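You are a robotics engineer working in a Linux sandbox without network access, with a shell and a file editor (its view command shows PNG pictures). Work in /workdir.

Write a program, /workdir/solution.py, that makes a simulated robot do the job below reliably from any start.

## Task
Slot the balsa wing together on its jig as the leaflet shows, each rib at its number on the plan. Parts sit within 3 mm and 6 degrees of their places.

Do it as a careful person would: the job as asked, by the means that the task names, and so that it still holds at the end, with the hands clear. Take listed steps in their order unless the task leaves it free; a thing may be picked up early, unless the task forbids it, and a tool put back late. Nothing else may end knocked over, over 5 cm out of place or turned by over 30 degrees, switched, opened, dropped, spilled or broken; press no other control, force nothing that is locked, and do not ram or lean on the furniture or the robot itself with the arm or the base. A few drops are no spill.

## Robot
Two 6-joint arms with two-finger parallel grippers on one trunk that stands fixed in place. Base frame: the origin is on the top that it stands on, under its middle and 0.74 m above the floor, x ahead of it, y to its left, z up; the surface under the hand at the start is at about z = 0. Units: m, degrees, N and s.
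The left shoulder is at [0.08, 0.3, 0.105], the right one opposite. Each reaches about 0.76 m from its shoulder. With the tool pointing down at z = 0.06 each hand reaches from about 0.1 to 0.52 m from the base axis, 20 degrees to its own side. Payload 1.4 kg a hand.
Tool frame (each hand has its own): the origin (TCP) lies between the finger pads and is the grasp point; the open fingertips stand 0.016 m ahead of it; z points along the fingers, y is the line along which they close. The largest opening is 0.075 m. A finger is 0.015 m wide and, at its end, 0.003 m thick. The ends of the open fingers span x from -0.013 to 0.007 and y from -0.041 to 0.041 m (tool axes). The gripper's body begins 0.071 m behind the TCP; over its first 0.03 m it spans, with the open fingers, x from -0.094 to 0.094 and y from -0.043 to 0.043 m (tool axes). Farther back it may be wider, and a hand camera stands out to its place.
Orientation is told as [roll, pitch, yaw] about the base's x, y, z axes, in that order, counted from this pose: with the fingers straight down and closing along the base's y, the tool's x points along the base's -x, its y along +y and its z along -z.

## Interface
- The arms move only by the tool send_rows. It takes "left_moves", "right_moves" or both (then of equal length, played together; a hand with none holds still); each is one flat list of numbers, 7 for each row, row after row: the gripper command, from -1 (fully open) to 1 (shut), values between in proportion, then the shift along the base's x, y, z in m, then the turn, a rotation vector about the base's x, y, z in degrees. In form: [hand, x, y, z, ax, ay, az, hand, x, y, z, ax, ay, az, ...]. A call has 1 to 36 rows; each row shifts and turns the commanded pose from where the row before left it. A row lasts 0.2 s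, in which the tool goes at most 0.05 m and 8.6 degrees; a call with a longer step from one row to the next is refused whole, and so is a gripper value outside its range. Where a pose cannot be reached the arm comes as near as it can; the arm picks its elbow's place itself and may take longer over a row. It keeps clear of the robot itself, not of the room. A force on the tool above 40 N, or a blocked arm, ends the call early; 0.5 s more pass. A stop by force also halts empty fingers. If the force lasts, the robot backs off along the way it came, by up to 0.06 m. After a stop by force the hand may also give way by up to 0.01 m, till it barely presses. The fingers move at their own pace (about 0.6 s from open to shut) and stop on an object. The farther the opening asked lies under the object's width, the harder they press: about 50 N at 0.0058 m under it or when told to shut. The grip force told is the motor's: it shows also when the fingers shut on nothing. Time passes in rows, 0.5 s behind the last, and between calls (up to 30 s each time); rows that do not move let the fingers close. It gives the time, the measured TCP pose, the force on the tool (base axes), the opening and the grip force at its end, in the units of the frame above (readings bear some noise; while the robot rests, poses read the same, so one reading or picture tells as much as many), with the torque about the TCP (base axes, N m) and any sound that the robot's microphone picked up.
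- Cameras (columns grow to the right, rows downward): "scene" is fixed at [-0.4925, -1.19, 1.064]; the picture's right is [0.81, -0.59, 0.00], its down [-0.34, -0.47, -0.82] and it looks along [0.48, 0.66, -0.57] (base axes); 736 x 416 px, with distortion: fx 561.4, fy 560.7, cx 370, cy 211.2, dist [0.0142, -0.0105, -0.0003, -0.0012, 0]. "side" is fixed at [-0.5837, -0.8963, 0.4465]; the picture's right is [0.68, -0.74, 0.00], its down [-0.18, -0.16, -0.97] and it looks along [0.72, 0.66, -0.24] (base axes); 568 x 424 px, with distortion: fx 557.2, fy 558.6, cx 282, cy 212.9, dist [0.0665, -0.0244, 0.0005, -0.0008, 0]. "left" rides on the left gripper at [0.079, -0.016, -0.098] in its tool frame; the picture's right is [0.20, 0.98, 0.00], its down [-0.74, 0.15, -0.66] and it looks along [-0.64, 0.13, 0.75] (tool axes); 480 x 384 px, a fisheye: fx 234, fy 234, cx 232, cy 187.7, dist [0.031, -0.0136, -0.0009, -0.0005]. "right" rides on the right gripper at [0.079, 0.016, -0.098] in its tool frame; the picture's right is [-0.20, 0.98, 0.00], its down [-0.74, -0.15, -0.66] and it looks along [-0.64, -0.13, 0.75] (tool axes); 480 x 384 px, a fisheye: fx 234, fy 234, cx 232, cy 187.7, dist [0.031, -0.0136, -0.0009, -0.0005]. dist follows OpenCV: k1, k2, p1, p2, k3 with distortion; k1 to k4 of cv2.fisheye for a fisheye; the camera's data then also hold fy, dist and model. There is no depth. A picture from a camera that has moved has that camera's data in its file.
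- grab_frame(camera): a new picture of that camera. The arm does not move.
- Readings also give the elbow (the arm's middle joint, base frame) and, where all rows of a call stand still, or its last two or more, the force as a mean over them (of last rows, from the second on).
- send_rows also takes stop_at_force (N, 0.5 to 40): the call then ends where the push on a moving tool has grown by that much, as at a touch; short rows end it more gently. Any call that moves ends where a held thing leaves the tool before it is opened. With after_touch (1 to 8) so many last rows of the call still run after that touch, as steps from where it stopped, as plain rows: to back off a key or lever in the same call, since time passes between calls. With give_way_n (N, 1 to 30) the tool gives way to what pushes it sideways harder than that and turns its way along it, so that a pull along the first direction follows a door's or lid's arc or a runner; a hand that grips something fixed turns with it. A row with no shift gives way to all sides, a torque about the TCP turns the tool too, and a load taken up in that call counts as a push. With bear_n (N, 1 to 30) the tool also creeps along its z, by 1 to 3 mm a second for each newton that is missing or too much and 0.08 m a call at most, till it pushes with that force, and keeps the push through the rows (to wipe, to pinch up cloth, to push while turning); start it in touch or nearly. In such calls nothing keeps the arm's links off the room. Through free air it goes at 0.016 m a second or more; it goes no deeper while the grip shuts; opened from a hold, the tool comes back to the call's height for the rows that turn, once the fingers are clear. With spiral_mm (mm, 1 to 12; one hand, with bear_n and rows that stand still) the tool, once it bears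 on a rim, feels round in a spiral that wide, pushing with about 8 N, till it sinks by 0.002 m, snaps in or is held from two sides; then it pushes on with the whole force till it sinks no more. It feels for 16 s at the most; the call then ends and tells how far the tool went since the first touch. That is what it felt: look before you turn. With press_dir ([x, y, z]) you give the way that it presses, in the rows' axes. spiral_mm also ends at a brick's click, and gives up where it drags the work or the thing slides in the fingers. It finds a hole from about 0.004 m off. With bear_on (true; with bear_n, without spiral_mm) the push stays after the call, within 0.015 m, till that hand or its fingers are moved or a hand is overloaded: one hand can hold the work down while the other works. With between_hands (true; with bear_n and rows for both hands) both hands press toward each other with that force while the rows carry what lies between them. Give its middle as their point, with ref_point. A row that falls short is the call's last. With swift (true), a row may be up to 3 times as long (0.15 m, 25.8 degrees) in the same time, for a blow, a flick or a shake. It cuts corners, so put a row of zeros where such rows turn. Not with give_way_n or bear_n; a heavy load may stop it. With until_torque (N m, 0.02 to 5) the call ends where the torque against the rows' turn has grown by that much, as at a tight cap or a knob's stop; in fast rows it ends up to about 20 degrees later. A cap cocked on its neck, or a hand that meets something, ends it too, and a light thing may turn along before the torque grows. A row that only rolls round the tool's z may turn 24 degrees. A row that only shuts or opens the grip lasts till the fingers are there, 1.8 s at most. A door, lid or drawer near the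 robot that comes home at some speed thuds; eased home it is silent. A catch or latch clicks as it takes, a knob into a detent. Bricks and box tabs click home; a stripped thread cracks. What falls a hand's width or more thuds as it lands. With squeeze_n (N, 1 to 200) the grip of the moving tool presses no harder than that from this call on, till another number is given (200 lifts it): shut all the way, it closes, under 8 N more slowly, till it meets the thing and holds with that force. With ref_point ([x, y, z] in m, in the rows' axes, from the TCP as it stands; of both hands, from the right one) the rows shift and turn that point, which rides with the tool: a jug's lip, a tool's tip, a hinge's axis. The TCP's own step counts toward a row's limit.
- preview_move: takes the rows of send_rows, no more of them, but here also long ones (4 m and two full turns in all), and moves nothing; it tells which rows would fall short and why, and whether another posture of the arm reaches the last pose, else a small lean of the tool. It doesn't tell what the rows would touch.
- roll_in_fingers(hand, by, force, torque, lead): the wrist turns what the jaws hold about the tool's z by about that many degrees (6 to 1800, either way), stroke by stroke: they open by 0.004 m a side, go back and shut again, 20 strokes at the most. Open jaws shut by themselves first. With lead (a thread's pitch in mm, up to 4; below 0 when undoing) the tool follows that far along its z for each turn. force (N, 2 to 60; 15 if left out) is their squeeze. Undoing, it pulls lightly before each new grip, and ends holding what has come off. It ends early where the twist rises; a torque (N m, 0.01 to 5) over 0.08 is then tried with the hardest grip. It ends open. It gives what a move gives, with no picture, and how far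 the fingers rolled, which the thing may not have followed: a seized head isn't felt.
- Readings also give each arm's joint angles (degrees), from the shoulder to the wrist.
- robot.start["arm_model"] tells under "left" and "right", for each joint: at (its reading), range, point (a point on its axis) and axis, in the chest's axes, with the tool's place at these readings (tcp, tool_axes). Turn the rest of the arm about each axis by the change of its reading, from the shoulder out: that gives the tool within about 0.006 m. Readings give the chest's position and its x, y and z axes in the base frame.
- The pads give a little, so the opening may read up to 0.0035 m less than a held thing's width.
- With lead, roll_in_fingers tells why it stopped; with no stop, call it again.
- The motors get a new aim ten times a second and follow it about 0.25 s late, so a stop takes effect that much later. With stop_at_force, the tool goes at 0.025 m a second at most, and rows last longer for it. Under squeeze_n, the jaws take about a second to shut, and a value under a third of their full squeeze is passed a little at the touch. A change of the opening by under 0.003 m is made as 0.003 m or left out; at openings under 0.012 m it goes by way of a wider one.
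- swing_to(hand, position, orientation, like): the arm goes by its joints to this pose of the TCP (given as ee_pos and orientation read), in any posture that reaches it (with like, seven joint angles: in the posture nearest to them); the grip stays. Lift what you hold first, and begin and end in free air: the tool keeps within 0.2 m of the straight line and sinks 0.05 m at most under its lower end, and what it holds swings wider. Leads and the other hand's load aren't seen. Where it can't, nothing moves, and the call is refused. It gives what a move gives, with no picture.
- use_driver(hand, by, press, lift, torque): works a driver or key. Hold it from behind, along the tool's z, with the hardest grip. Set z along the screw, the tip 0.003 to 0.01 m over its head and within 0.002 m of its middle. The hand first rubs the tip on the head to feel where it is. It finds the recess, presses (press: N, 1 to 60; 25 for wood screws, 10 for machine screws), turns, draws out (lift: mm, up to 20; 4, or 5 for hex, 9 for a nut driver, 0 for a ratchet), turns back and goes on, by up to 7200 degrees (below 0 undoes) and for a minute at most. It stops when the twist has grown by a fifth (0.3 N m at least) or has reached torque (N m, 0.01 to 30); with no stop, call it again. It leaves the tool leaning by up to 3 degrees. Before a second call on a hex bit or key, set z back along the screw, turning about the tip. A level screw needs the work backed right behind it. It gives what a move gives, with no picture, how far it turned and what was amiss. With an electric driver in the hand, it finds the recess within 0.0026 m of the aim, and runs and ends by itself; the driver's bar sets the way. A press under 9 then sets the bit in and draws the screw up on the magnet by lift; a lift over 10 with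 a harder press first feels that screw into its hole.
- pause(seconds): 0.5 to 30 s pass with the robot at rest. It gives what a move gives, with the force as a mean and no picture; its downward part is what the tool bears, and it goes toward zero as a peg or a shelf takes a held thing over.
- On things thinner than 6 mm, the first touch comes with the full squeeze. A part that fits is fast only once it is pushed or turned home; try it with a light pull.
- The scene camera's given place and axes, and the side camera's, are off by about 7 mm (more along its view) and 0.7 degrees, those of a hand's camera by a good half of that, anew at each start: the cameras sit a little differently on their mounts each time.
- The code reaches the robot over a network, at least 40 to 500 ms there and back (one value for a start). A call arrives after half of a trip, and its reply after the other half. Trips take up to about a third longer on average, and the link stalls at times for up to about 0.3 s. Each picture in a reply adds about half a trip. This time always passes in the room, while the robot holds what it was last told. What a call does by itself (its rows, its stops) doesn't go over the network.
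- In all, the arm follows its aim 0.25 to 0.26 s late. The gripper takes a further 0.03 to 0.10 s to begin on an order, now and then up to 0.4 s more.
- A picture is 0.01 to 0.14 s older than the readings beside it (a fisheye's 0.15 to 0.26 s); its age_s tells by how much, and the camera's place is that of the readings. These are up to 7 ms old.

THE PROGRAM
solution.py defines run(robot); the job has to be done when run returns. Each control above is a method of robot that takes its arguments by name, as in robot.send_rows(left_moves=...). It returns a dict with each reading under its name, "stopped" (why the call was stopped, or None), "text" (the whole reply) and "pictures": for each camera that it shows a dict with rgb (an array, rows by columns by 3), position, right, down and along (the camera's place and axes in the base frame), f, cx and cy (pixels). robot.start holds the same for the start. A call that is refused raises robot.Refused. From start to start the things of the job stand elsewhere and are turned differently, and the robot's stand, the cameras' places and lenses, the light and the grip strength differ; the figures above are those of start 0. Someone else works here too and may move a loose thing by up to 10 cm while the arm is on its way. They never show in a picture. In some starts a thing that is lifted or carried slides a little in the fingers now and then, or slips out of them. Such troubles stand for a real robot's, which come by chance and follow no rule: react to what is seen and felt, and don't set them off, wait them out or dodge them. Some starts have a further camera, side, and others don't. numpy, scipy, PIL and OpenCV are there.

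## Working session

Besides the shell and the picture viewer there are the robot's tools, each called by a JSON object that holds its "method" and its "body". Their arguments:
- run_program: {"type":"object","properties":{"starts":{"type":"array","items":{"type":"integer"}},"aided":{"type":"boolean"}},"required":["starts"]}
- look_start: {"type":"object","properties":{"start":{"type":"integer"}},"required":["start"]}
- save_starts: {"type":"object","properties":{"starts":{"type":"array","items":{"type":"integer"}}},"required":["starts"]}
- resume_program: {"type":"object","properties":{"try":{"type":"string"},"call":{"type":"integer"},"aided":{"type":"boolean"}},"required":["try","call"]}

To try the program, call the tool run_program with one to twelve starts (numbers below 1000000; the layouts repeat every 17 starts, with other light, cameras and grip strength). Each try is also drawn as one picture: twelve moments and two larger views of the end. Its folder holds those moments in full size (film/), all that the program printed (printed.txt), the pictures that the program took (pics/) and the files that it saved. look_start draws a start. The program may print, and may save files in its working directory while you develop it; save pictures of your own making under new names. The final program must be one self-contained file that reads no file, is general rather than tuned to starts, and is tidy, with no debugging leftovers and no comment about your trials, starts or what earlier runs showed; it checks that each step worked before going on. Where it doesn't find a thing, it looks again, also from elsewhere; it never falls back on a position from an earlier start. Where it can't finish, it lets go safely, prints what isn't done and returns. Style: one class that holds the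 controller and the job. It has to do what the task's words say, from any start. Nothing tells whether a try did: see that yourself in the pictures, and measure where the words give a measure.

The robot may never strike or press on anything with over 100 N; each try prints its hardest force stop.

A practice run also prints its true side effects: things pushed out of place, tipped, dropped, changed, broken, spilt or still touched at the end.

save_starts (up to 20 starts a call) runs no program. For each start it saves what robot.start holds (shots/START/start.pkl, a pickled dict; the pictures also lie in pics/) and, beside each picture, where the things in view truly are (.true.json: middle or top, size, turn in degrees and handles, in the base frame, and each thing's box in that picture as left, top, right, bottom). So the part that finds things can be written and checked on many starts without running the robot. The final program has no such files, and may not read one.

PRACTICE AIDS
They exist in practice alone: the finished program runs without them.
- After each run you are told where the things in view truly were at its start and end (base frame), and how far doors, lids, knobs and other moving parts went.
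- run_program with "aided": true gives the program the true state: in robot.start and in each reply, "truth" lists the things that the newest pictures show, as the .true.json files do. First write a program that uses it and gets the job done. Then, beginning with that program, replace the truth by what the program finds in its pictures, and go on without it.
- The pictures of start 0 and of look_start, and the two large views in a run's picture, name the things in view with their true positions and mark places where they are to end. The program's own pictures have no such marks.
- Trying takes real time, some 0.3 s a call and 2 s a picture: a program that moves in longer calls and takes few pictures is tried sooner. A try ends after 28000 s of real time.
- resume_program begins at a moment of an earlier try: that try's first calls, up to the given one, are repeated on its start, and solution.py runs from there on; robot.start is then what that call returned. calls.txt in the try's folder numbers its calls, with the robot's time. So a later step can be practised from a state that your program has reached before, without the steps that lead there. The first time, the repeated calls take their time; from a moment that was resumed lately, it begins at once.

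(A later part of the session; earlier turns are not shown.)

```bash
cd /workdir && ls && cat mk && wc -l src/* && cat src/a_geometry.py src/b_shapes.py
```

```text
dev
mk
pics
runs
shots
solution.py
src
start0
tools
v
#!/bin/sh
cd /workdir && cat src/[a-z]_*.py > dev/wing.py
  152 src/a_geometry.py
  213 src/b_shapes.py
  354 src/c_vision.py
  610 src/d_builder.py
 1329 total
"""Slots the balsa wing together on its jig.

The hand cameras' pictures are compared with drawings of the jig, the racks and
the parts. One Kalman filter turns these fits into the places of all things and
the errors of the arms. Each part is picked, steered over its place by sight,
lowered, let go and checked before the next one is begun.

Lengths are in metres, except in the shapes' outlines and where marked with MM.
"""
from itertools import product
from types import SimpleNamespace as Record

import cv2
import numpy as np
from scipy.optimize import linear_sum_assignment
from scipy.spatial import ConvexHull
from scipy.spatial.transform import Rotation

MM = 1e-3
DEG = np.pi / 180
HANDS = ("left", "right")
DOWN = np.diag([-1.0, 1.0, -1.0, 1.0])


# ---------------------------------------------------------------- geometry

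def norm(vectors):
    return np.linalg.norm(vectors, axis=-1)


def unit(vectors):
    return vectors / (norm(vectors)[..., None] + 1e-15)


def skew(v):
    return np.array([[0, -v[2], v[1]], [v[2], 0, -v[0]], [-v[1], v[0], 0]])


def pose(place=(0, 0, 0), axes=np.eye(3)):
    frame = np.eye(4)
    frame[:3, :3], frame[:3, 3] = axes, place
    return frame


def pose_from_axes(place, axes):
    u, _, v = np.linalg.svd(np.transpose(axes))
    return pose(place, u @ v)


def shift(x=0.0, y=0.0, z=0.0):
    return pose((x, y, z))


def turn(roll=0.0, pitch=0.0, yaw=0.0):
    return pose(axes=Rotation.from_euler("xyz", [roll, pitch, yaw], degrees=True).as_matrix())


def inverse(frame):
    return pose(-frame[:3, :3].T @ frame[:3, 3], frame[:3, :3].T)


def apply(frame, points):
    return np.asarray(points) @ frame[:3, :3].T + frame[:3, 3]


def nudged(frame, step):
    """The frame after a shift and a rotation vector in its own axes."""
    return frame @ pose(step[:3], Rotation.from_rotvec(step[3:]).as_matrix())


def own_step(old, new):
    """The step, in its own axes, that takes one frame to another."""
    change = inverse(old) @ new
    return np.r_[change[:3, 3], Rotation.from_matrix(change[:3, :3]).as_rotvec()]


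def moved(frame, step):
    """The frame after a shift and a rotation vector in its parent's axes."""
    return pose(frame[:3, 3] + step[:3], Rotation.from_rotvec(step[3:]).as_matrix() @ frame[:3, :3])


def base_step(old, new):
    """The steps, in the parent's axes, that take frames to others."""
    spin = Rotation.from_matrix(new[..., :3, :3] @ np.swapaxes(old[..., :3, :3], -1, -2))
    return np.concatenate([new[..., :3, 3] - old[..., :3, 3], spin.as_rotvec()], -1)


def adjoint(frame):
    axes = frame[:3, :3]
    return np.block([[axes, skew(frame[:3, 3]) @ axes], [np.zeros((3, 3)), axes]])


def doubt(millimetres, degrees):
    """The covariance of a pose from its spreads along and about its axes."""
    return np.diag(np.r_[np.ones(3) * millimetres * MM, np.ones(3) * degrees * DEG] ** 2)


def spread(counts):
    """For runs of these lengths: each element's run and its index within it."""
    run = np.repeat(np.arange(len(counts)), counts)
    return run, np.arange(len(run)) - np.repeat(np.cumsum(counts) - counts, counts)


# -------------------------------------------------------------- kinematics

def make_chain(start, hand):
    model = start["arm_model"][hand]
    chest = pose_from_axes(start["chest position"], start["chest axes"])
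    real = norm(model["axis"]) > 0.5
    return Record(home=np.radians(model["at"])[real], limits=np.radians(model["range"])[real].T,
                  points=apply(chest, model["point"])[real],
                  axes=unit(np.array(model["axis"])[real] @ chest[:3, :3].T),
                  tool=chest @ pose_from_axes(model["tcp"], model["tool_axes"]))


def forward(chain, joints):
    """Tool poses and their Jacobians (base axes) for one or many sets of joint angles."""
    frame = np.broadcast_to(np.eye(4), joints.shape[:-1] + (4, 4))
    points, axes = [], []
    for point, axis, angle in zip(chain.points, chain.axes, (joints - chain.home).T):
        points.append(frame[..., :3, :3] @ point + frame[..., :3, 3])
        axes.append(frame[..., :3, :3] @ axis)
        screw = np.zeros((4, 4))
        screw[:3, :3], screw[:3, 3] = skew(axis), skew(point) @ axis
        angle = np.asarray(angle)[..., None, None]
        frame = frame @ (np.eye(4) + np.sin(angle) * screw + (1 - np.cos(angle)) * (screw @ screw))
    frame = frame @ chain.tool
    points, axes = np.stack(points, -1), np.stack(axes, -1)
    return frame, np.concatenate([np.cross(axes, frame[..., :3, 3:] - points, axis=-2), axes], -2)


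def backward(chain, tools):
    """Joint angles for one or many tool poses, and the angle left to the nearest limit (< 0: out of reach)."""
    joints = np.broadcast_to(chain.home, tools.shape[:-2] + (6,)).copy()
    weight = np.array([1, 1, 1, 0.2, 0.2, 0.2])
    away = tools[..., :3, 3] - chain.points[0]
    joints[..., 0] = np.arctan2(away[..., 1], away[..., 0]) * chain.axes[0, 2]
    frames, slopes = forward(chain, joints)
    joints[..., 5] += (base_step(frames, tools)[..., 3:] * slopes[..., 3:, 5]).sum(-1)
    for _ in range(25):
        frames, slopes = forward(chain, joints)
        miss = base_step(frames, tools) * weight
        if abs(miss).max() < 1e-6:
            break
        slopes = np.swapaxes(slopes, -1, -2) * weight
        step = np.linalg.solve(slopes @ np.swapaxes(slopes, -1, -2) + 1e-5 * np.eye(6), slopes @ miss[..., None])
        step = step[..., 0] / np.maximum(1, abs(step).max(-2) / 0.4)
        joints = np.clip(joints + step, *chain.limits)
    room = np.minimum(joints - chain.limits[0], chain.limits[1] - joints).min(-1)
    return joints, np.where(norm(miss) < 1e-4, room, -1.0)


# ------------------------------------------------------------------ shapes

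COLOURS = dict(mat=(0.50, 0.50, 0.50), paper=(1.0, 1.0, 1.0), board=(0.45, 0.30, 0.20),
               blue=(0.27, 0.46, 0.72), steel=(0.68, 0.68, 0.66), rack=(0.30, 0.30, 0.31),
               balsa=(1.05, 0.90, 0.62), ply=(0.98, 0.74, 0.48), beech=(0.95, 0.72, 0.45),
               walnut=(0.60, 0.39, 0.28), cedar=(0.86, 0.49, 0.33), finger=(0.26, 0.26, 0.26))
BOARD = 12
REAR = 46
SWEEP = 0.1125
STATIONS = range(160, -161, -40)
POSTS = (140, -100)
PINS = [(94.85 + SWEEP * y, y) for y in (100, -140)]
FINGERTIP = 16 * MM


def ring(u, v, radius, count):
    return [(u + radius * np.cos(a), v + radius * np.sin(a)) for a in np.arange(count) * 2 * np.pi / count]


def notch(at, half, rim, floor, chamfer=1.5):
    """A chamfered notch of an outline; half is negative where the outline runs backward."""
    wide, knee = half + np.sign(half) * chamfer, rim + np.sign(floor - rim) * chamfer
    return [(at - wide, rim), (at - half, knee), (at - half, floor),
            (at + half, floor), (at + half, knee), (at + wide, rim)]


def loft(colour, *pairs):
    """A solid between two loops; further pairs of loops are holes through it."""
    return Record(colour=colour, sides=colour, pairs=pairs)


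def prism(colour, axis, span, *loops):
    return loft(colour, *[[np.insert(np.array(loop, float), axis, end, 1) for end in span] for loop in loops])


def box(colour, x, y, z):
    return prism(colour, 2, z, [(x[0], y[0]), (x[1], y[0]), (x[1], y[1]), (x[0], y[1])])


def make_shape(solids, lines=()):
    """Faces, edges and sample points of solids. Lines (start, end, half spacing) are printed on the first one."""
    loops, colours, edges = [], [], []
    for solid in solids:
        cap, hull = len(loops), ConvexHull(np.vstack(solid.pairs[0])).equations
        for hole, pair in enumerate(solid.pairs):
            low, high = np.array(pair, float) * MM
            if (np.cross(low, np.roll(low, -1, 0)).sum(0) @ (high - low).mean(0) > 0) == bool(hole):
                low, high = low[::-1], high[::-1]
            if not hole:
                loops += [low[::-1], high]
                colours += [COLOURS[solid.colour]] * 2
            first = len(loops)
            for i in range(len(low)):
                loops.append(np.array([low[i - 1], low[i], high[i], high[i - 1]]))
                recess = -(hull @ [*loops[-1].mean(0) / MM, 1]).max()
                colours.append(np.multiply(COLOURS[solid.sides], max(1 - 0.11 * recess, 0.55)))
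                edges += [(low[i - 1], low[i], (cap, first + i), 0), (high[i - 1], high[i], (cap + 1, first + i), 0),
                          (low[i], high[i], (first + i, first + (i + 1) % len(low)), 0)]
    edges += [(np.array(a) * MM, np.array(b) * MM, (1, 1), half * MM) for a, b, half in lines]
    starts, ends, faces, halves = map(np.array, zip(*edges))
    normals = np.array([unit(np.cross(p - p[0], np.roll(p, -1, 0) - p[0]).sum(0)) for p in loops])
    runs, lengths, printed = ends - starts, norm(ends - starts), faces[:, 0] == faces[:, 1]
    shape = Record(loops=loops, normals=normals, centres=np.array([p.mean(0) for p in loops]), corners=starts,
                   middle=(starts.min(0) + starts.max(0)) / 2, colours=np.array(colours))

    counts = np.ceil(lengths / (6 * MM)).astype(int) * ~printed
    edge, index = spread(counts)
    share = ((index[:, None] + [0, 1]) / counts[edge, None])[..., None]
    shape.pieces, shape.piece_faces = starts[edge, None] * (1 - share) + ends[edge, None] * share, faces[edge]

    counts = np.ceil(lengths / np.where(lengths > 30 * MM, 4 * MM, 2 * MM) - 0.3).astype(int).clip(1)
    edge, index = spread(counts)
    along = runs[edge] / (counts[edge, None] + 0.4)
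    shape.sample_faces = faces[edge]
    shape.sharp = ((normals[faces[:, 0]] * normals[faces[:, 1]]).sum(1) < 0.85)[edge]
    shape.samples = dict(point=starts[edge] + along * (index[:, None] + 0.7), along=along, printed=printed[edge],
                         across=np.cross(unit(along), [0, 0, 1]) * halves[edge, None],
                         stretch=edge * 20 + index // 10)
    return shape


def jig_shape():
    board = box("paper", (-59.75, 135.35), (-211.5, 191.7), (0, BOARD))
    board.sides = "board"
    solids = [board, box("blue", (-37.9, 61.9), (168.7, 179.8), (BOARD, BOARD + 22)),
              box("blue", (2, 27.9), (-202.9, -194.8), (BOARD, BOARD + 5.9))]
    for y, (x, gap) in product(POSTS, ((0, 2.8), (REAR, 2.3))):
        post = ((gap, 0), (9, 0), (9, 8.1), (gap + 1.5, 8.1), (gap, 6.6))
        solids.append(box("steel", (x - gap, x + gap), (y - 1.5, y + 1.5), (BOARD, BOARD + 3.5)))
        solids += [prism("blue", 1, (y - 5, y + 5), [(x + side * u, BOARD + v) for u, v in post]) for side in (-1, 1)]
    for pin in PINS:
        rings = [[(*p, BOARD + z) for p in ring(*pin, radius, 12)] for z, radius in ((0, 2.5), (9, 2.5), (11, 1.5))]
        solids += [loft("steel", rings[:2]), loft("steel", rings[1:])]
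    lines = [((-37, y, BOARD), (86 + SWEEP * y, y, BOARD), 1.55) for y in STATIONS[:-1]]
    lines += [((x, 167, BOARD), (x, -160, BOARD), half) for x, half in ((0, 2.55), (REAR, 2.05), (-31.28, 4.05))]
    lines += [((x + 160 * SWEEP, 160, BOARD), (x - 160 * SWEEP, -160, BOARD), 0) for x in (81.84, 104.02)]
    return make_shape(solids, lines)


def rib_rack_shape():
    ends = [-149] + [33 * slot + side for slot in range(-4, 5) for side in (-1.9, 1.9)] + [149]
    rails = [box("blue", (x - 4.7, x + 4.7), y, (6, 13.5)) for x in (-20, 60) for y in zip(ends[::2], ends[1::2])]
    return make_shape([box("rack", (-38, 71.5), (-148.5, 148.5), (0, 6))] + rails)


def stick_rack_shape():
    solids = [box("rack", (74, 94), (-97.2, 87.2), (0, 3.6))]
    for y in (95, -105):
        solids.append(box("rack", (-13.8, 182), (y - 7.8, y + 7.8), (0, 12)))
        for (x, gap), side in product(((0, 3), (32, 2.5), (64, 4.5), (98, 3.5)), (-1, 1)):
            solids.append(box("blue", (x + side * gap, x + side * (gap + 5.6)), (y - 5.8, y + 5.8), (12, 15.6)))
    return make_shape(solids)


def spar_shape(colour, width, height, floor):
    outline = [(-175, 0)] + [p for y in sorted(POSTS) for p in notch(y, 1.8, 0, 4)] + [(168, 0), (168, height)]
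    outline += [p for y in STATIONS for p in notch(y, -1.75, height, floor)] + [(-175, height)]
    return make_shape([prism(colour, 0, (-width / 2, width / 2), outline)])


def trailing_edge_shape():
    outline = [(104, -162), (104, 168), (81.85, 168)]
    for y in STATIONS:
        outline += [(81.85, y + 2.2), (87.75, y + 2.2), (87.75, max(y - 2.2, -161.9)), (81.85, y - 2.2)]
    outline = [(x + SWEEP * y, y) for x, y in outline[:-1]]
    flat = inverse(TRAILING_EDGE)[:2]
    loops = [np.array(loop) @ flat[:, :2].T + flat[:, 3] / MM for loop in [outline] + [ring(*p, 2.8, 8) for p in PINS]]
    return make_shape([prism("balsa", 2, (0, 7.1), *loops)])


def rib_tail(number):
    return 109.5 - 4.5 * number


def rib_shape(number):
    tail = rib_tail(number)
    outline = [(-38, 0)] + notch(0, 2.8, 0, 7.2) + notch(REAR, 2.4, 0, 5.8) + [(tail, 0)]
    outline += [(tail * share, z) for share, z in ((1, 7), (0.8, 12.2), (0.6, 16.7), (0.4, 20.5), (0.2, 23.2))]
    outline += notch(0, -3.35, 24, 16.3, 1.7)
    outline += [(-12, 22.7), (-20, 19.7), (-26.9, 15), (-26.9, 3.3), (-35.5, 3.3), (-35.5, 8), (-38, 8)]
    return make_shape([prism("ply", 1, (-1.5, 1.5), outline, ring(-14.7, 9.9, 3.3, 8), ring(33.9, 9.9, 3.3, 8))])


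def tip_shape():
    outline = [(-36.5, 15)]
    for x, half in ((0, 3), (REAR, 2.5)):
        outline += [(x - half, 15), (x - half, 1.9), (x + half, 1.9), (x + half, 15)]
    outline += [(85, 15), (83.5, 10.5), (78, -0.3), (60.1, -10.2), (36.8, -15.2), (12.4, -16.2), (-9.9, -13.3),
                (-24.9, -6.4), (-34.7, 4.6)]
    return make_shape([prism("balsa", 2, (0, 16), outline)])


def finger_shape(side):
    """One finger in the tool's axes, with the gripper shut."""
    stations = ((16, -5.9, -0.1, 2.92), (-11.1, -29.3, 0.63, 7.72), (-53.3, -68.7, 3.73, 25.4), (-61, -90, 3.73, 25.4))
    loops = [[(x, side * y, z) for x, y in ((6.5, inner), (6.5, outer), (far, outer), (far, inner))]
             for z, far, inner, outer in stations]
    return make_shape([loft("finger", pair) for pair in zip(loops, loops[1:])])


TRAILING_EDGE = shift(93 * MM) @ turn(yaw=-np.arctan(SWEEP) / DEG)
STICKS = ("main spar", "rear spar", "trailing edge", "dowel", "top spar")
RIBS = tuple(f"rib {number}" for number in range(1, 10))
ORDER = STICKS[:3] + RIBS + ("tip block",) + STICKS[3:]
RIB_SLOTS = [shift(0, 33 * MM * slot, 6 * MM) for slot in range(-4, 5)]
STICK_BERTHS = [shift(x * MM, y * MM, 12 * MM) for x, y in ((0, 0), (32, 0), (150.4, -5.1), (64, -8), (98, -8))]
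RACKS = {"stick rack": dict(zip(STICKS, STICK_BERTHS)), "rib rack": dict(zip(RIBS, RIB_SLOTS))}


def make_part(shape, seat, width, holds, pinch, way):
    """A part with its seat on the jig, the ways to hold it and the way into its seat.

    It is pinched across its width at one of the holds along it (best first), with the fingertips at the height
    pinch above its foot. The way lists its poses in the seat's axes, beginning in free air.
    """
    along = int(np.ptp(shape.corners, axis=0).argmax())
    grips, costs = [], []
    for (rank, hold), flip, pitch, roll in product(enumerate(holds), (0, 180), range(-40, 41, 10),
                                                   (0, -18, 18) if width > 25 else (0,)):
        tip = np.eye(3)[along] * hold + [0, 0, pinch + 8 * abs(np.sin(pitch * DEG)) * (pinch < 6)]
        grips.append(pose(tip * MM) @ turn(roll, pitch, flip - 90 * along) @ DOWN @ shift(3 * MM, 0, -FINGERTIP))
        costs.append(0.3 * rank + (pitch / 20) ** 2 + abs(roll) / 3)
    return Record(shape=shape, seat=shift(z=BOARD * MM) @ seat, width=width * MM, along=along, across=1 - along,
                  grips=np.array(grips), costs=np.array(costs), way=way)


def make_parts():
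    def way(*places):
        return [shift(0, y * MM, z * MM) for y, z in places]

    bays, past_stop = (-20, 20, -60, 60), way((-6, 15), (-1.5, 9), (0, 3), (0, 0))
    dowel = make_shape([prism("beech", 1, (-162, 168), ring(0, 4, 3.97, 16))])
    top_spar = make_shape([box("cedar", (-2.95, 2.95), (-162, 168), (0, 8))])
    heel_first = [frame @ shift(y=-15 * MM) @ turn(roll=17) @ shift(y=16.2 * MM) for frame in way((0, 15), (0, 0))]
    nose_first = [shift(z=z * MM) @ turn(pitch=pitch) for z, pitch in ((19, -1.5), (4, -1.5), (0, 0))]
    parts = {
        "main spar": make_part(spar_shape("walnut", 5, 14.1, 7.1), shift(), 5, bays, 4, past_stop),
        "rear spar": make_part(spar_shape("balsa", 4, 11.1, 5.5), shift(REAR * MM), 4, bays, 3, past_stop),
        "trailing edge": make_part(trailing_edge_shape(), TRAILING_EDGE, 22, bays, 1.8, way((0, 16), (0, 0))),
        "tip block": make_part(tip_shape(), shift(y=-178 * MM), 31, (21,), 9, heel_first),
        "dowel": make_part(dowel, shift(-31.25 * MM, 0, 3.3 * MM), 8, bays, 0, way((-6, 17), (-1.5, 11), (-1, 0))),
        "top spar": make_part(top_spar, shift(z=16.3 * MM), 6, bays, 1, way((-2, 14), (-1, 0)))}
    for number, (name, y) in enumerate(zip(RIBS, STATIONS), 1):
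        parts[name] = make_part(rib_shape(number), shift(y=y * MM), 3, (21,), 10, nose_first)
    return parts


def part_doubt(part, millimetres, degrees):
    """Like doubt, with the axes named in this order: along the part, across it, up."""
    order = [part.along, part.across, 2]
    return doubt(np.array(millimetres)[order], np.array(degrees)[order])
```

```bash
cd /workdir && cat src/c_vision.py
```

```text
# ------------------------------------------------------------------ vision

GAMMA = 2.2
LINEAR = (255 * ((np.arange(256) + 8) / 255) ** GAMMA).astype(np.float32)
OPPONENT = np.array([[1 / 3, 1 / 3, 1 / 3], [1.6, 0, -1.6], [1.2, -2.4, 1.2]], np.float32)


def camera_pose(picture):
    return pose_from_axes(picture["position"], [picture["right"], picture["down"], picture["along"]])


def make_lens(picture):
    """A hand camera's fisheye; the rows that show only the gripper's body are left out."""
    angles = np.linspace(0, np.pi, 2000)
    lens = Record(focal=np.array([picture["f"], picture.get("fy", picture["f"])], float), angles=angles,
                  centre=np.array([picture["cx"], picture["cy"]], float), columns=picture["rgb"].shape[1],
                  radii=angles * np.polyval([*picture["dist"][3::-1], 1], np.minimum(angles, 1.25) ** 2))
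    lens.rows = int(lens.centre[1] + 0.33 * lens.focal[1])
    fine = np.stack(np.meshgrid(np.arange(2 * lens.columns), np.arange(2 * lens.rows)), -1) / 2 - 0.25
    lens.fine_rays = rays(lens, fine).reshape(-1, 3).T.astype(np.float32).copy()
    lens.inside = np.pad((norm(fine[::2, ::2] - lens.centre) < 1.03 * lens.focal[0])[2:-2, 2:-2], 2)
    return lens


def project(lens, points):
    aside = np.hypot(points[..., 0], points[..., 1]) + 1e-12
    radius = np.interp(np.arctan2(aside, points[..., 2]), lens.angles, lens.radii)
    return points[..., :2] * (radius / aside)[..., None] * lens.focal + lens.centre


def rays(lens, pixels):
    flat = (pixels - lens.centre) / lens.focal
    angle = np.interp(norm(flat), lens.radii, lens.angles)[..., None]
    return np.concatenate([unit(flat) * np.sin(angle), np.cos(angle)], -1)


def density(light):
    return np.log(light + 0.05) / GAMMA


def lookup(image, pixels, scale=1):
    cells = ((pixels + 0.5) * scale).astype(int)
    return image[cells[..., 1].clip(0, image.shape[0] - 1), cells[..., 0].clip(0, image.shape[1] - 1)]


def resample(image, pixels):
    grid = pixels.astype(np.float32).reshape(len(pixels), -1, 2)
    values = cv2.remap(image, grid, None, cv2.INTER_CUBIC, borderMode=cv2.BORDER_REPLICATE)
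    return values.reshape(pixels.shape[:-1] + image.shape[2:])


def halved(image):
    return cv2.resize(image, None, fx=0.5, fy=0.5, interpolation=cv2.INTER_AREA)


def grown(mask, reach):
    return cv2.dilate(mask.astype(np.uint8), np.ones((2 * reach + 1,) * 2, np.uint8)) > 0


def traits(warmth, dimness):
    """How wooden, how blue and how white a colour is."""
    wood, blue = ((warmth - 0.1) / 0.2).clip(0, 1), ((-warmth - 0.15) / 0.3).clip(0, 1)
    return np.stack([wood, blue, ((0.6 - dimness) / 0.25).clip(0, 1) * (1 - wood - blue)], -1).astype(np.float32)


def blur_of(grey):
    """The blur of the strongest edges (pixels), told from how much a further blur flattens them."""
    sharp, soft = (np.hypot(*np.gradient(image)) for image in (grey, cv2.GaussianBlur(grey, (0, 0), 1.5)))
    strong = (soft > np.percentile(soft, 98)) & (soft > 0.97 * cv2.dilate(soft, None))
    return np.sqrt(np.clip(1.5 ** 2 / (np.percentile(sharp[strong] / soft[strong], 35) ** 2 - 1) - 0.5, 0.4, 4))


def make_view(picture, lens):
    light = cv2.GaussianBlur(LINEAR[picture["rgb"][:lens.rows]], (0, 0), 0.5)
    tones = density(cv2.GaussianBlur(light, (0, 0), 0.5) + 1)
    warmth, brightness = tones[..., 0] - tones[..., 2] - 0.05, tones.mean(2)
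    for width in (0.25, 0.12, 0.08):
        grey = lens.inside & (abs(warmth) < width)
        warmth -= np.median(warmth[grey])
    return Record(lens=lens, light=light, blur=blur_of(light[..., 1]),
                  traits=traits(warmth, np.percentile(brightness[grey], 97) - brightness))


def draw(view, placed, up):
    """Draw shapes (name: (shape, pose in the camera)) as the camera would see them, at twice its resolution."""
    lens = view.lens
    width, height = 2 * lens.columns, 2 * lens.rows
    drawing = Record(placed=placed, first={}, facing={})
    pieces, owners, planes, colours = [], [], [np.zeros((1, 3))], [np.array([COLOURS["mat"]])]
    for name, (shape, frame) in placed.items():
        normals = shape.normals @ frame[:3, :3].T
        depths = (normals * apply(frame, shape.centres)).sum(1)
        facing, first = depths < -1e-6, sum(map(len, planes))
        ends = 2 * project(lens, apply(frame, shape.pieces)) + 0.5
        for faces in shape.piece_faces.T:
            pieces.append(ends[facing[faces]])
            owners.append(faces[facing[faces]] + first)
        planes.append(normals / np.minimum(depths, -1e-6)[:, None])
        colours.append(shape.colours * (0.57 + 0.43 * normals @ up)[:, None])
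        drawing.first[name], drawing.facing[name] = first, facing
    pieces, owners, planes, colours = map(np.concatenate, (pieces, owners, planes, colours))

    spans = np.ceil(np.sort(pieces[:, :, 1], 1)).clip(0, height).astype(int)
    piece, index = spread(spans[:, 1] - spans[:, 0])
    row, a, b = spans[piece, 0] + index, pieces[piece, 0].T, pieces[piece, 1].T
    column = np.ceil(a[0] + (row - a[1]) * (b[0] - a[0]) / (b[1] - a[1])).clip(0, width).astype(int)
    crossings = np.sort((owners[piece] * height + row) * (width + 1) + column)
    counts = crossings[1::2] - crossings[::2]
    face, row, column = np.unravel_index(crossings[::2], (len(planes), height, width + 1))
    cells = np.arange(counts.sum()) + np.repeat(row * width + column - np.cumsum(counts) + counts, counts)
    nearness = sum(np.repeat(plane[face], counts) * ray[cells]
                   for plane, ray in zip(planes.astype(np.float32).T, lens.fine_rays))
    nearest, labels = np.zeros(width * height, np.float32), np.zeros(width * height, np.int32)
    np.maximum.at(nearest, cells, nearness)
    front = nearness >= nearest[cells]
    labels[cells[front]] = np.repeat(face.astype(np.int32), counts)[front]

    drawing.labels, drawing.nearness = labels.reshape(height, width), nearest.reshape(height, width)
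    fine = np.take(LINEAR[(colours * 200).astype(int)], drawing.labels, 0)
    drawing.light = cv2.GaussianBlur(halved(fine), (0, 0), view.blur)
    return drawing


def covered(drawing, names):
    """The share of each pixel that these things take up in a drawing."""
    own = np.zeros(1 + sum(map(len, drawing.facing.values())), np.float32)
    for name in names:
        own[drawing.first[name]:][:len(drawing.facing[name])] = 1
    return halved(own[drawing.labels])


def chosen(marks, which):
    return {key: values[which] for key, values in marks.items()}


def joined(placed_marks):
    """The marks of several things, each given with its pose, as those of one body."""
    sets = [dict(marks, point=apply(frame, marks["point"]), along=marks["along"] @ frame[:3, :3].T,
                 stretch=marks["stretch"] * 32 + index) for index, (marks, frame) in enumerate(placed_marks)]
    return {key: np.concatenate([marks[key] for marks in sets]) for key in sets[0]}


def in_picture(lens, marks, frame):
    """Where marks show, with their run along the edge and their normal across it."""
    pixels = project(lens, apply(frame, marks["point"]))
    runs = 100 * (project(lens, apply(frame, marks["point"] + marks["along"] / 100)) - pixels)
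    return pixels, runs, unit(runs[:, ::-1] * [1, -1])


def profiles(image, pixels, runs, normals, reach):
    beside = runs[:, None, None] * np.array([-0.3, 0, 0.3])[:, None, None]
    across = normals[:, None, None] * np.arange(-reach, reach + 1)[:, None]
    return resample(image, pixels[:, None, None] + beside + across).mean(1).clip(0)


def edge_marks(view, drawing, name, clear):
    """A thing's edge samples that show in the drawing, with the step of colour to be expected at each."""
    shape, frame = drawing.placed[name]
    facing = drawing.facing[name][shape.sample_faces]
    edged = facing.any(1) & (shape.sharp | ~facing.all(1) | shape.samples["printed"])
    marks = chosen(shape.samples, edged)
    pixels, runs, normals = in_picture(view.lens, marks, frame)
    sides = pixels + np.multiply.outer([-1, 1], normals * np.where(marks["printed"], 6, 0.45)[:, None])
    faces = lookup(drawing.labels, sides, 2) - drawing.first[name]
    own = (faces >= 0) & (faces < len(shape.normals))
    hidden = lookup(drawing.nearness, sides, 2) * (norm(apply(frame, marks["point"])) - 0.8 * MM) > 1
    shows = own.any(0) & ~hidden.all(0) & ~(hidden & ~own).any(0) & (faces[0] != faces[1])
    shows = np.where(marks["printed"], (faces == 1).all(0), shows) & lookup(clear, pixels) & (norm(runs) > 0.8)
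    if shows.sum() < 8:
        return None
    marks = chosen(marks, shows)
    light = profiles(drawing.light, pixels[shows], runs[shows], normals[shows], 2)
    step = light[:, 3] - light[:, 1]
    marks["jump"] = (density(light[:, 4]) - density(light[:, 0])) @ OPPONENT.T
    marks["hue"] = unit(0.35 * step @ OPPONENT.T @ OPPONENT + step)
    marks["size"] = norm(runs[shows]).clip(0, 4) / 4
    slope = np.log(((light[:, 2:] - light[:, :-2]) * marks["hue"][:, None]).sum(2).clip(0.01)).T
    bend = 2 * slope[1] - slope[0] - slope[2]
    marks["bias"] = np.where(marks["printed"], 0, 0.5 * (slope[2] - slope[0]) / bend.clip(0.02))
    distinct = marks["printed"] | ((norm(marks["jump"]) > 0.17) & (abs(marks["bias"]) < 0.7) & (bend > 0.1))
    return chosen(marks, distinct) if distinct.sum() >= 8 else None


def edge_candidates(view, marks, frame, reach):
    """Likely edges across each mark: offsets (pixels), qualities, and how a step of the pose moves the mark."""
    pixels, runs, normals = in_picture(view.lens, marks, frame)
    points = apply(frame, marks["point"])
    gains = np.stack([((project(view.lens, points + 1e-5 * axis) - pixels) * normals).sum(1) / 1e-5
                      for axis in frame[:3, :3].T], 1)
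    light = profiles(view.light, pixels, runs, normals, reach + 2)
    strength = ((light[:, 2:] - light[:, :-2]) * marks["hue"][:, None]).sum(2)
    tones = density(light) @ OPPONENT.T
    seen, wanted = tones[:, 4:] - tones[:, :-4], marks["jump"][:, None]
    shade = 0.5 * np.minimum(abs(seen[..., 1]), abs(wanted[..., 1]))
    seen[..., 0] += (wanted - seen)[..., 0].clip(-shade, shade)
    quality = (2 * (seen * wanted).sum(2) / ((seen ** 2).sum(2) + (wanted ** 2).sum(2) + 0.004)).clip(0) ** 2
    line = marks["printed"]
    if line.any():
        aside = normals[line] * (gains[line] * marks["across"][line]).sum(1)[:, None]
        red = density(view.light[..., 0]) + 2
        pair = np.array([profiles(red, pixels[line] + side * aside, runs[line], normals[line], reach + 3)
                         for side in (-1, 1)])
        ridge = (pair[..., 4:] + pair[..., :-4]) / 2 - pair[..., 2:-2]
        plain = (abs(pair[..., 4:] - pair[..., :-4]).sum(0) < 0.25) & (ridge.sum(0) < 0.65)
        strength[line] = 100 * ridge.sum(0) + 5
        quality[line] = ((ridge / 0.04).clip(0, 1).mean(0) ** 1.5 * plain)[:, 1:-1]
    strength = np.log(strength.clip(0.01))
    before, here, after = strength[:, :-2], strength[:, 1:-1], strength[:, 2:]
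    steps = np.arange(-reach, reach + 1)
    offsets = steps + 0.5 * (after - before) / (2 * here - after - before).clip(0.02) - marks["bias"][:, None]
    quality *= (here > before) & (here >= after) & (quality > 0.15)
    quality *= lookup(view.lens.inside, pixels[:, None] + normals[:, None] * steps[:, None])
    best = np.argsort(-quality, 1)[:, :2 + (reach > 4) + (reach > 12)]
    return (np.take_along_axis(offsets, best, 1), np.take_along_axis(quality, best, 1),
            np.hstack([gains, np.cross(marks["point"], gains)]))


def rough_fit(view, marks, frame, root):
    """The best of many fits begun all over the belief, as a step in units of its spread."""
    random, step = np.random.default_rng(0), np.zeros(6)
    marks = chosen(marks, random.permutation(len(marks["size"]))[:500])
    scatter = np.percentile(norm(edge_candidates(view, marks, frame, 1)[2] @ root), 97)
    for _ in range(3 if scatter > 0.5 else 0):
        reach = int(min(3 * scatter + 3, 40))
        offsets, quality, gains = edge_candidates(view, marks, nudged(frame, root @ step), reach)
        gains = (gains @ root).astype(np.float32)
        offsets = (offsets.T + gains @ step).astype(np.float32)
        quality = (quality.T * marks["size"]).astype(np.float32)
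        squares = (gains[:, :, None] * gains[:, None]).reshape(-1, 36)
        tries = np.vstack([step, 1.2 * random.normal(size=(63, 6))])
        for width in np.geomspace(max(0.6 * scatter, 1), 0.6, 9, dtype=np.float32):
            misses = (offsets - (tries.astype(np.float32) @ gains.T)[:, None]) / width
            weights = quality * np.exp(-np.minimum(misses ** 2 / 2, 30))
            scores = weights.max(1).sum(1) - (tries ** 2).sum(1) / 2
            weights /= (weights.sum(1, keepdims=True) + 0.3) * width ** 2
            tries = np.linalg.solve((weights.sum(1) @ squares).reshape(-1, 6, 6) + np.eye(6),
                                    ((weights * offsets).sum(1) @ gains)[..., None])[..., 0]
        step, earlier = tries[scores.argmax()], step
        if abs(gains @ (step - earlier)).mean() < 0.7:
            break
    return step


def fit_edges(view, marks, frame, covariance):
    """Fit a thing's pose in the camera to the picture's edges, beginning with a belief about it."""
    root = np.linalg.cholesky(covariance + 1e-13 * np.eye(6))
    step = rough_fit(view, marks, frame, root)
    stretch = np.unique(marks["stretch"], return_inverse=True)[1]
    each = np.arange(len(stretch))
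    for _ in range(2):
        offsets, quality, gains = edge_candidates(view, marks, nudged(frame, root @ step), 2)
        shared = 0.12 ** 2 + (0.05 * MM * norm(gains[:, :3])) ** 2
        offsets = offsets + (gains @ root @ step)[:, None]
        for _ in range(4):
            hits = quality / (1 + ((offsets - (gains @ root @ step)[:, None]) / 0.7) ** 2) ** 2
            hit, offset = hits.max(1) * marks["size"], offsets[each, hits.argmax(1)]
            weights = hit / (0.25 ** 2 + np.bincount(stretch, hit)[stretch] * shared)
            firmness, pull = gains.T @ (gains * weights[:, None]), gains.T @ (weights * offset)
            step = np.linalg.solve(root.T @ firmness @ root + np.eye(6), root.T @ pull)
    solid = ~marks["printed"]
    size = marks["size"][solid].sum()
    return Record(frame=nudged(frame, root @ step), firmness=firmness, pull=pull, surprise=norm(step),
                  size=size, match=hit[solid].sum() / (size + 1e-9))


def bare_spots(view, drawing, name):
    """For each pixel at which a part is drawn: whether the picture shows no wood there."""
    wooden = (covered(drawing, [name]) > 0.7) & (drawing.light[..., 0] > 2 * drawing.light[..., 2])
    return ~grown(view.traits[..., 0] > 0.5, 1)[wooden & view.clear]


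def fit_wood(views, shape, frame, covariance):
    """Shift and turn a shape till it lies, in all views, within wood that nothing else explains."""
    random, step, scatter = np.random.default_rng(0), np.zeros(6), np.eye(6)
    points, root = random.permutation(shape.samples["point"])[:200], np.sqrt(covariance)
    maps = [cv2.GaussianBlur(np.where(view.clear & ~view.explained, 2 * view.traits[..., 0] - 1, -0.2), (0, 0), 1.5)
            for view in views]
    for _ in range(14):
        tries = random.multivariate_normal(step, scatter, 200)
        steps = (tries @ root)[:, None]
        clouds = apply(frame, points + steps[..., :3] + np.cross(steps[..., 3:], points))
        scores = sum(lookup(wood, project(view.lens, apply(inverse(view.camera), clouds))).mean(1)
                     for wood, view in zip(maps, views))
        best = tries[np.argsort(0.01 * norm(tries) ** 2 - scores)[:30]]
        step, scatter = best.mean(0), (best - step).T @ (best - step) / len(best)
    return nudged(frame, root @ step)


def visibility(lens, clear, camera, shape, frame):
    """How well a camera sees a shape: all of it, from near by and from its side."""
    frame = inverse(camera) @ frame
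    points = apply(frame, shape.samples["point"][::5])
    side = abs(unit(apply(frame, shape.middle)) @ frame[:3, np.ptp(shape.corners, axis=0)[:2].argmin()])
    return lookup(clear, project(lens, points)).mean() ** 3 * (0.4 + min(side, 0.55)) / norm(points).mean()


# --------------------------------------------------------------- top views

def make_grid(x, y, cell):
    places = np.stack(np.meshgrid(np.arange(*x, cell), np.arange(*y, cell)), -1)
    return Record(places=places, origin=places[0, 0], cell=cell)


def from_above(placed, grid):
    """The height and the colour of the topmost face over each cell."""
    faces = [(apply(frame, loop), colour) for shape, frame in placed
             for loop, colour, rise in zip(shape.loops, shape.colours, shape.normals @ frame[2, :3]) if rise > 0.3]
    chart = np.full(grid.places.shape[:2] + (4,), (0, *COLOURS["mat"]), np.float32)
    for loop, colour in sorted(faces, key=lambda face: face[0][:, 2].max()):
        corners = np.round((loop[:, :2] - grid.origin) / grid.cell * 16).astype(np.int32)
        cv2.fillPoly(chart, [corners], (loop[:, 2].max(), *colour), shift=4)
    return chart[..., 0].copy(), chart[..., 1:]


def mosaic(views, grid, heights):
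    """The traits that the views show at these heights over the grid, and where any was seen that isn't known wood."""
    points = np.dstack([grid.places, heights])
    total, weight = np.zeros(heights.shape + (3,), np.float32), np.zeros(heights.shape, np.float32)
    for view in views:
        seen = apply(inverse(view.camera), points)
        pixels = project(view.lens, seen)
        steep = (view.camera[2, 3] - heights) / norm(seen)
        trust = lookup(view.clear & ~view.explained, pixels) * (steep > 0.4) * steep ** 4
        total += lookup(view.traits, pixels) * trust[..., None]
        weight += trust
    return total / (weight[..., None] + 1e-9), (weight > 0).astype(np.float32)


def likely_places(placed, chart, known, grid, channels, count):
    """The level poses at which these shapes explain a mosaic better than chance does, best first."""
    half = int(max(norm(apply(frame, shape.corners)[:, :2]).max() for shape, frame in placed) / grid.cell) + 8
    span = (-(half + 1 / 3) * grid.cell, (half + 0.5) * grid.cell)
    heights, colours = from_above(placed, make_grid(span, span, grid.cell / 3))
    model = cv2.GaussianBlur(traits(np.log(colours[..., 0] / colours[..., 2]), -np.log(colours).mean(2)), (0, 0), 2)
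    model, near = (1.5 * model[1::3, 1::3, channels]).clip(0, 1), grown(heights > 0, 12)[1::3, 1::3, None]
    kernels = np.dstack([2 * (model - 0.15), (0.15 ** 2 - model ** 2).sum(2)]) * near
    layers = cv2.split(np.dstack([chart[..., channels] * known[..., None], known]))
    found = []
    for yaw in np.arange(0, 360, 2 if half * grid.cell > 0.15 else 5):
        turned = cv2.warpAffine(kernels, cv2.getRotationMatrix2D((half, half), -yaw, 1), kernels.shape[:2])
        scores = sum(cv2.filter2D(layer, -1, kernel, borderType=cv2.BORDER_CONSTANT)
                     for layer, kernel in zip(layers, cv2.split(turned)))
        for _ in range(3):
            cell = np.unravel_index(scores.argmax(), scores.shape)
            found.append((scores[cell], shift(*grid.places[cell]) @ turn(yaw=yaw)))
            scores[norm(grid.places - grid.places[cell]) < 0.03] = 0
    best = []
    for score, frame in sorted(found, key=lambda item: -item[0]):
        steps = [own_step(frame, other) for other in best]
        if score > 0 and len(best) < count and all(norm(s[:3]) > 0.03 or norm(s[3:]) > 30 * DEG for s in steps):
            best.append(frame)
    return best
```

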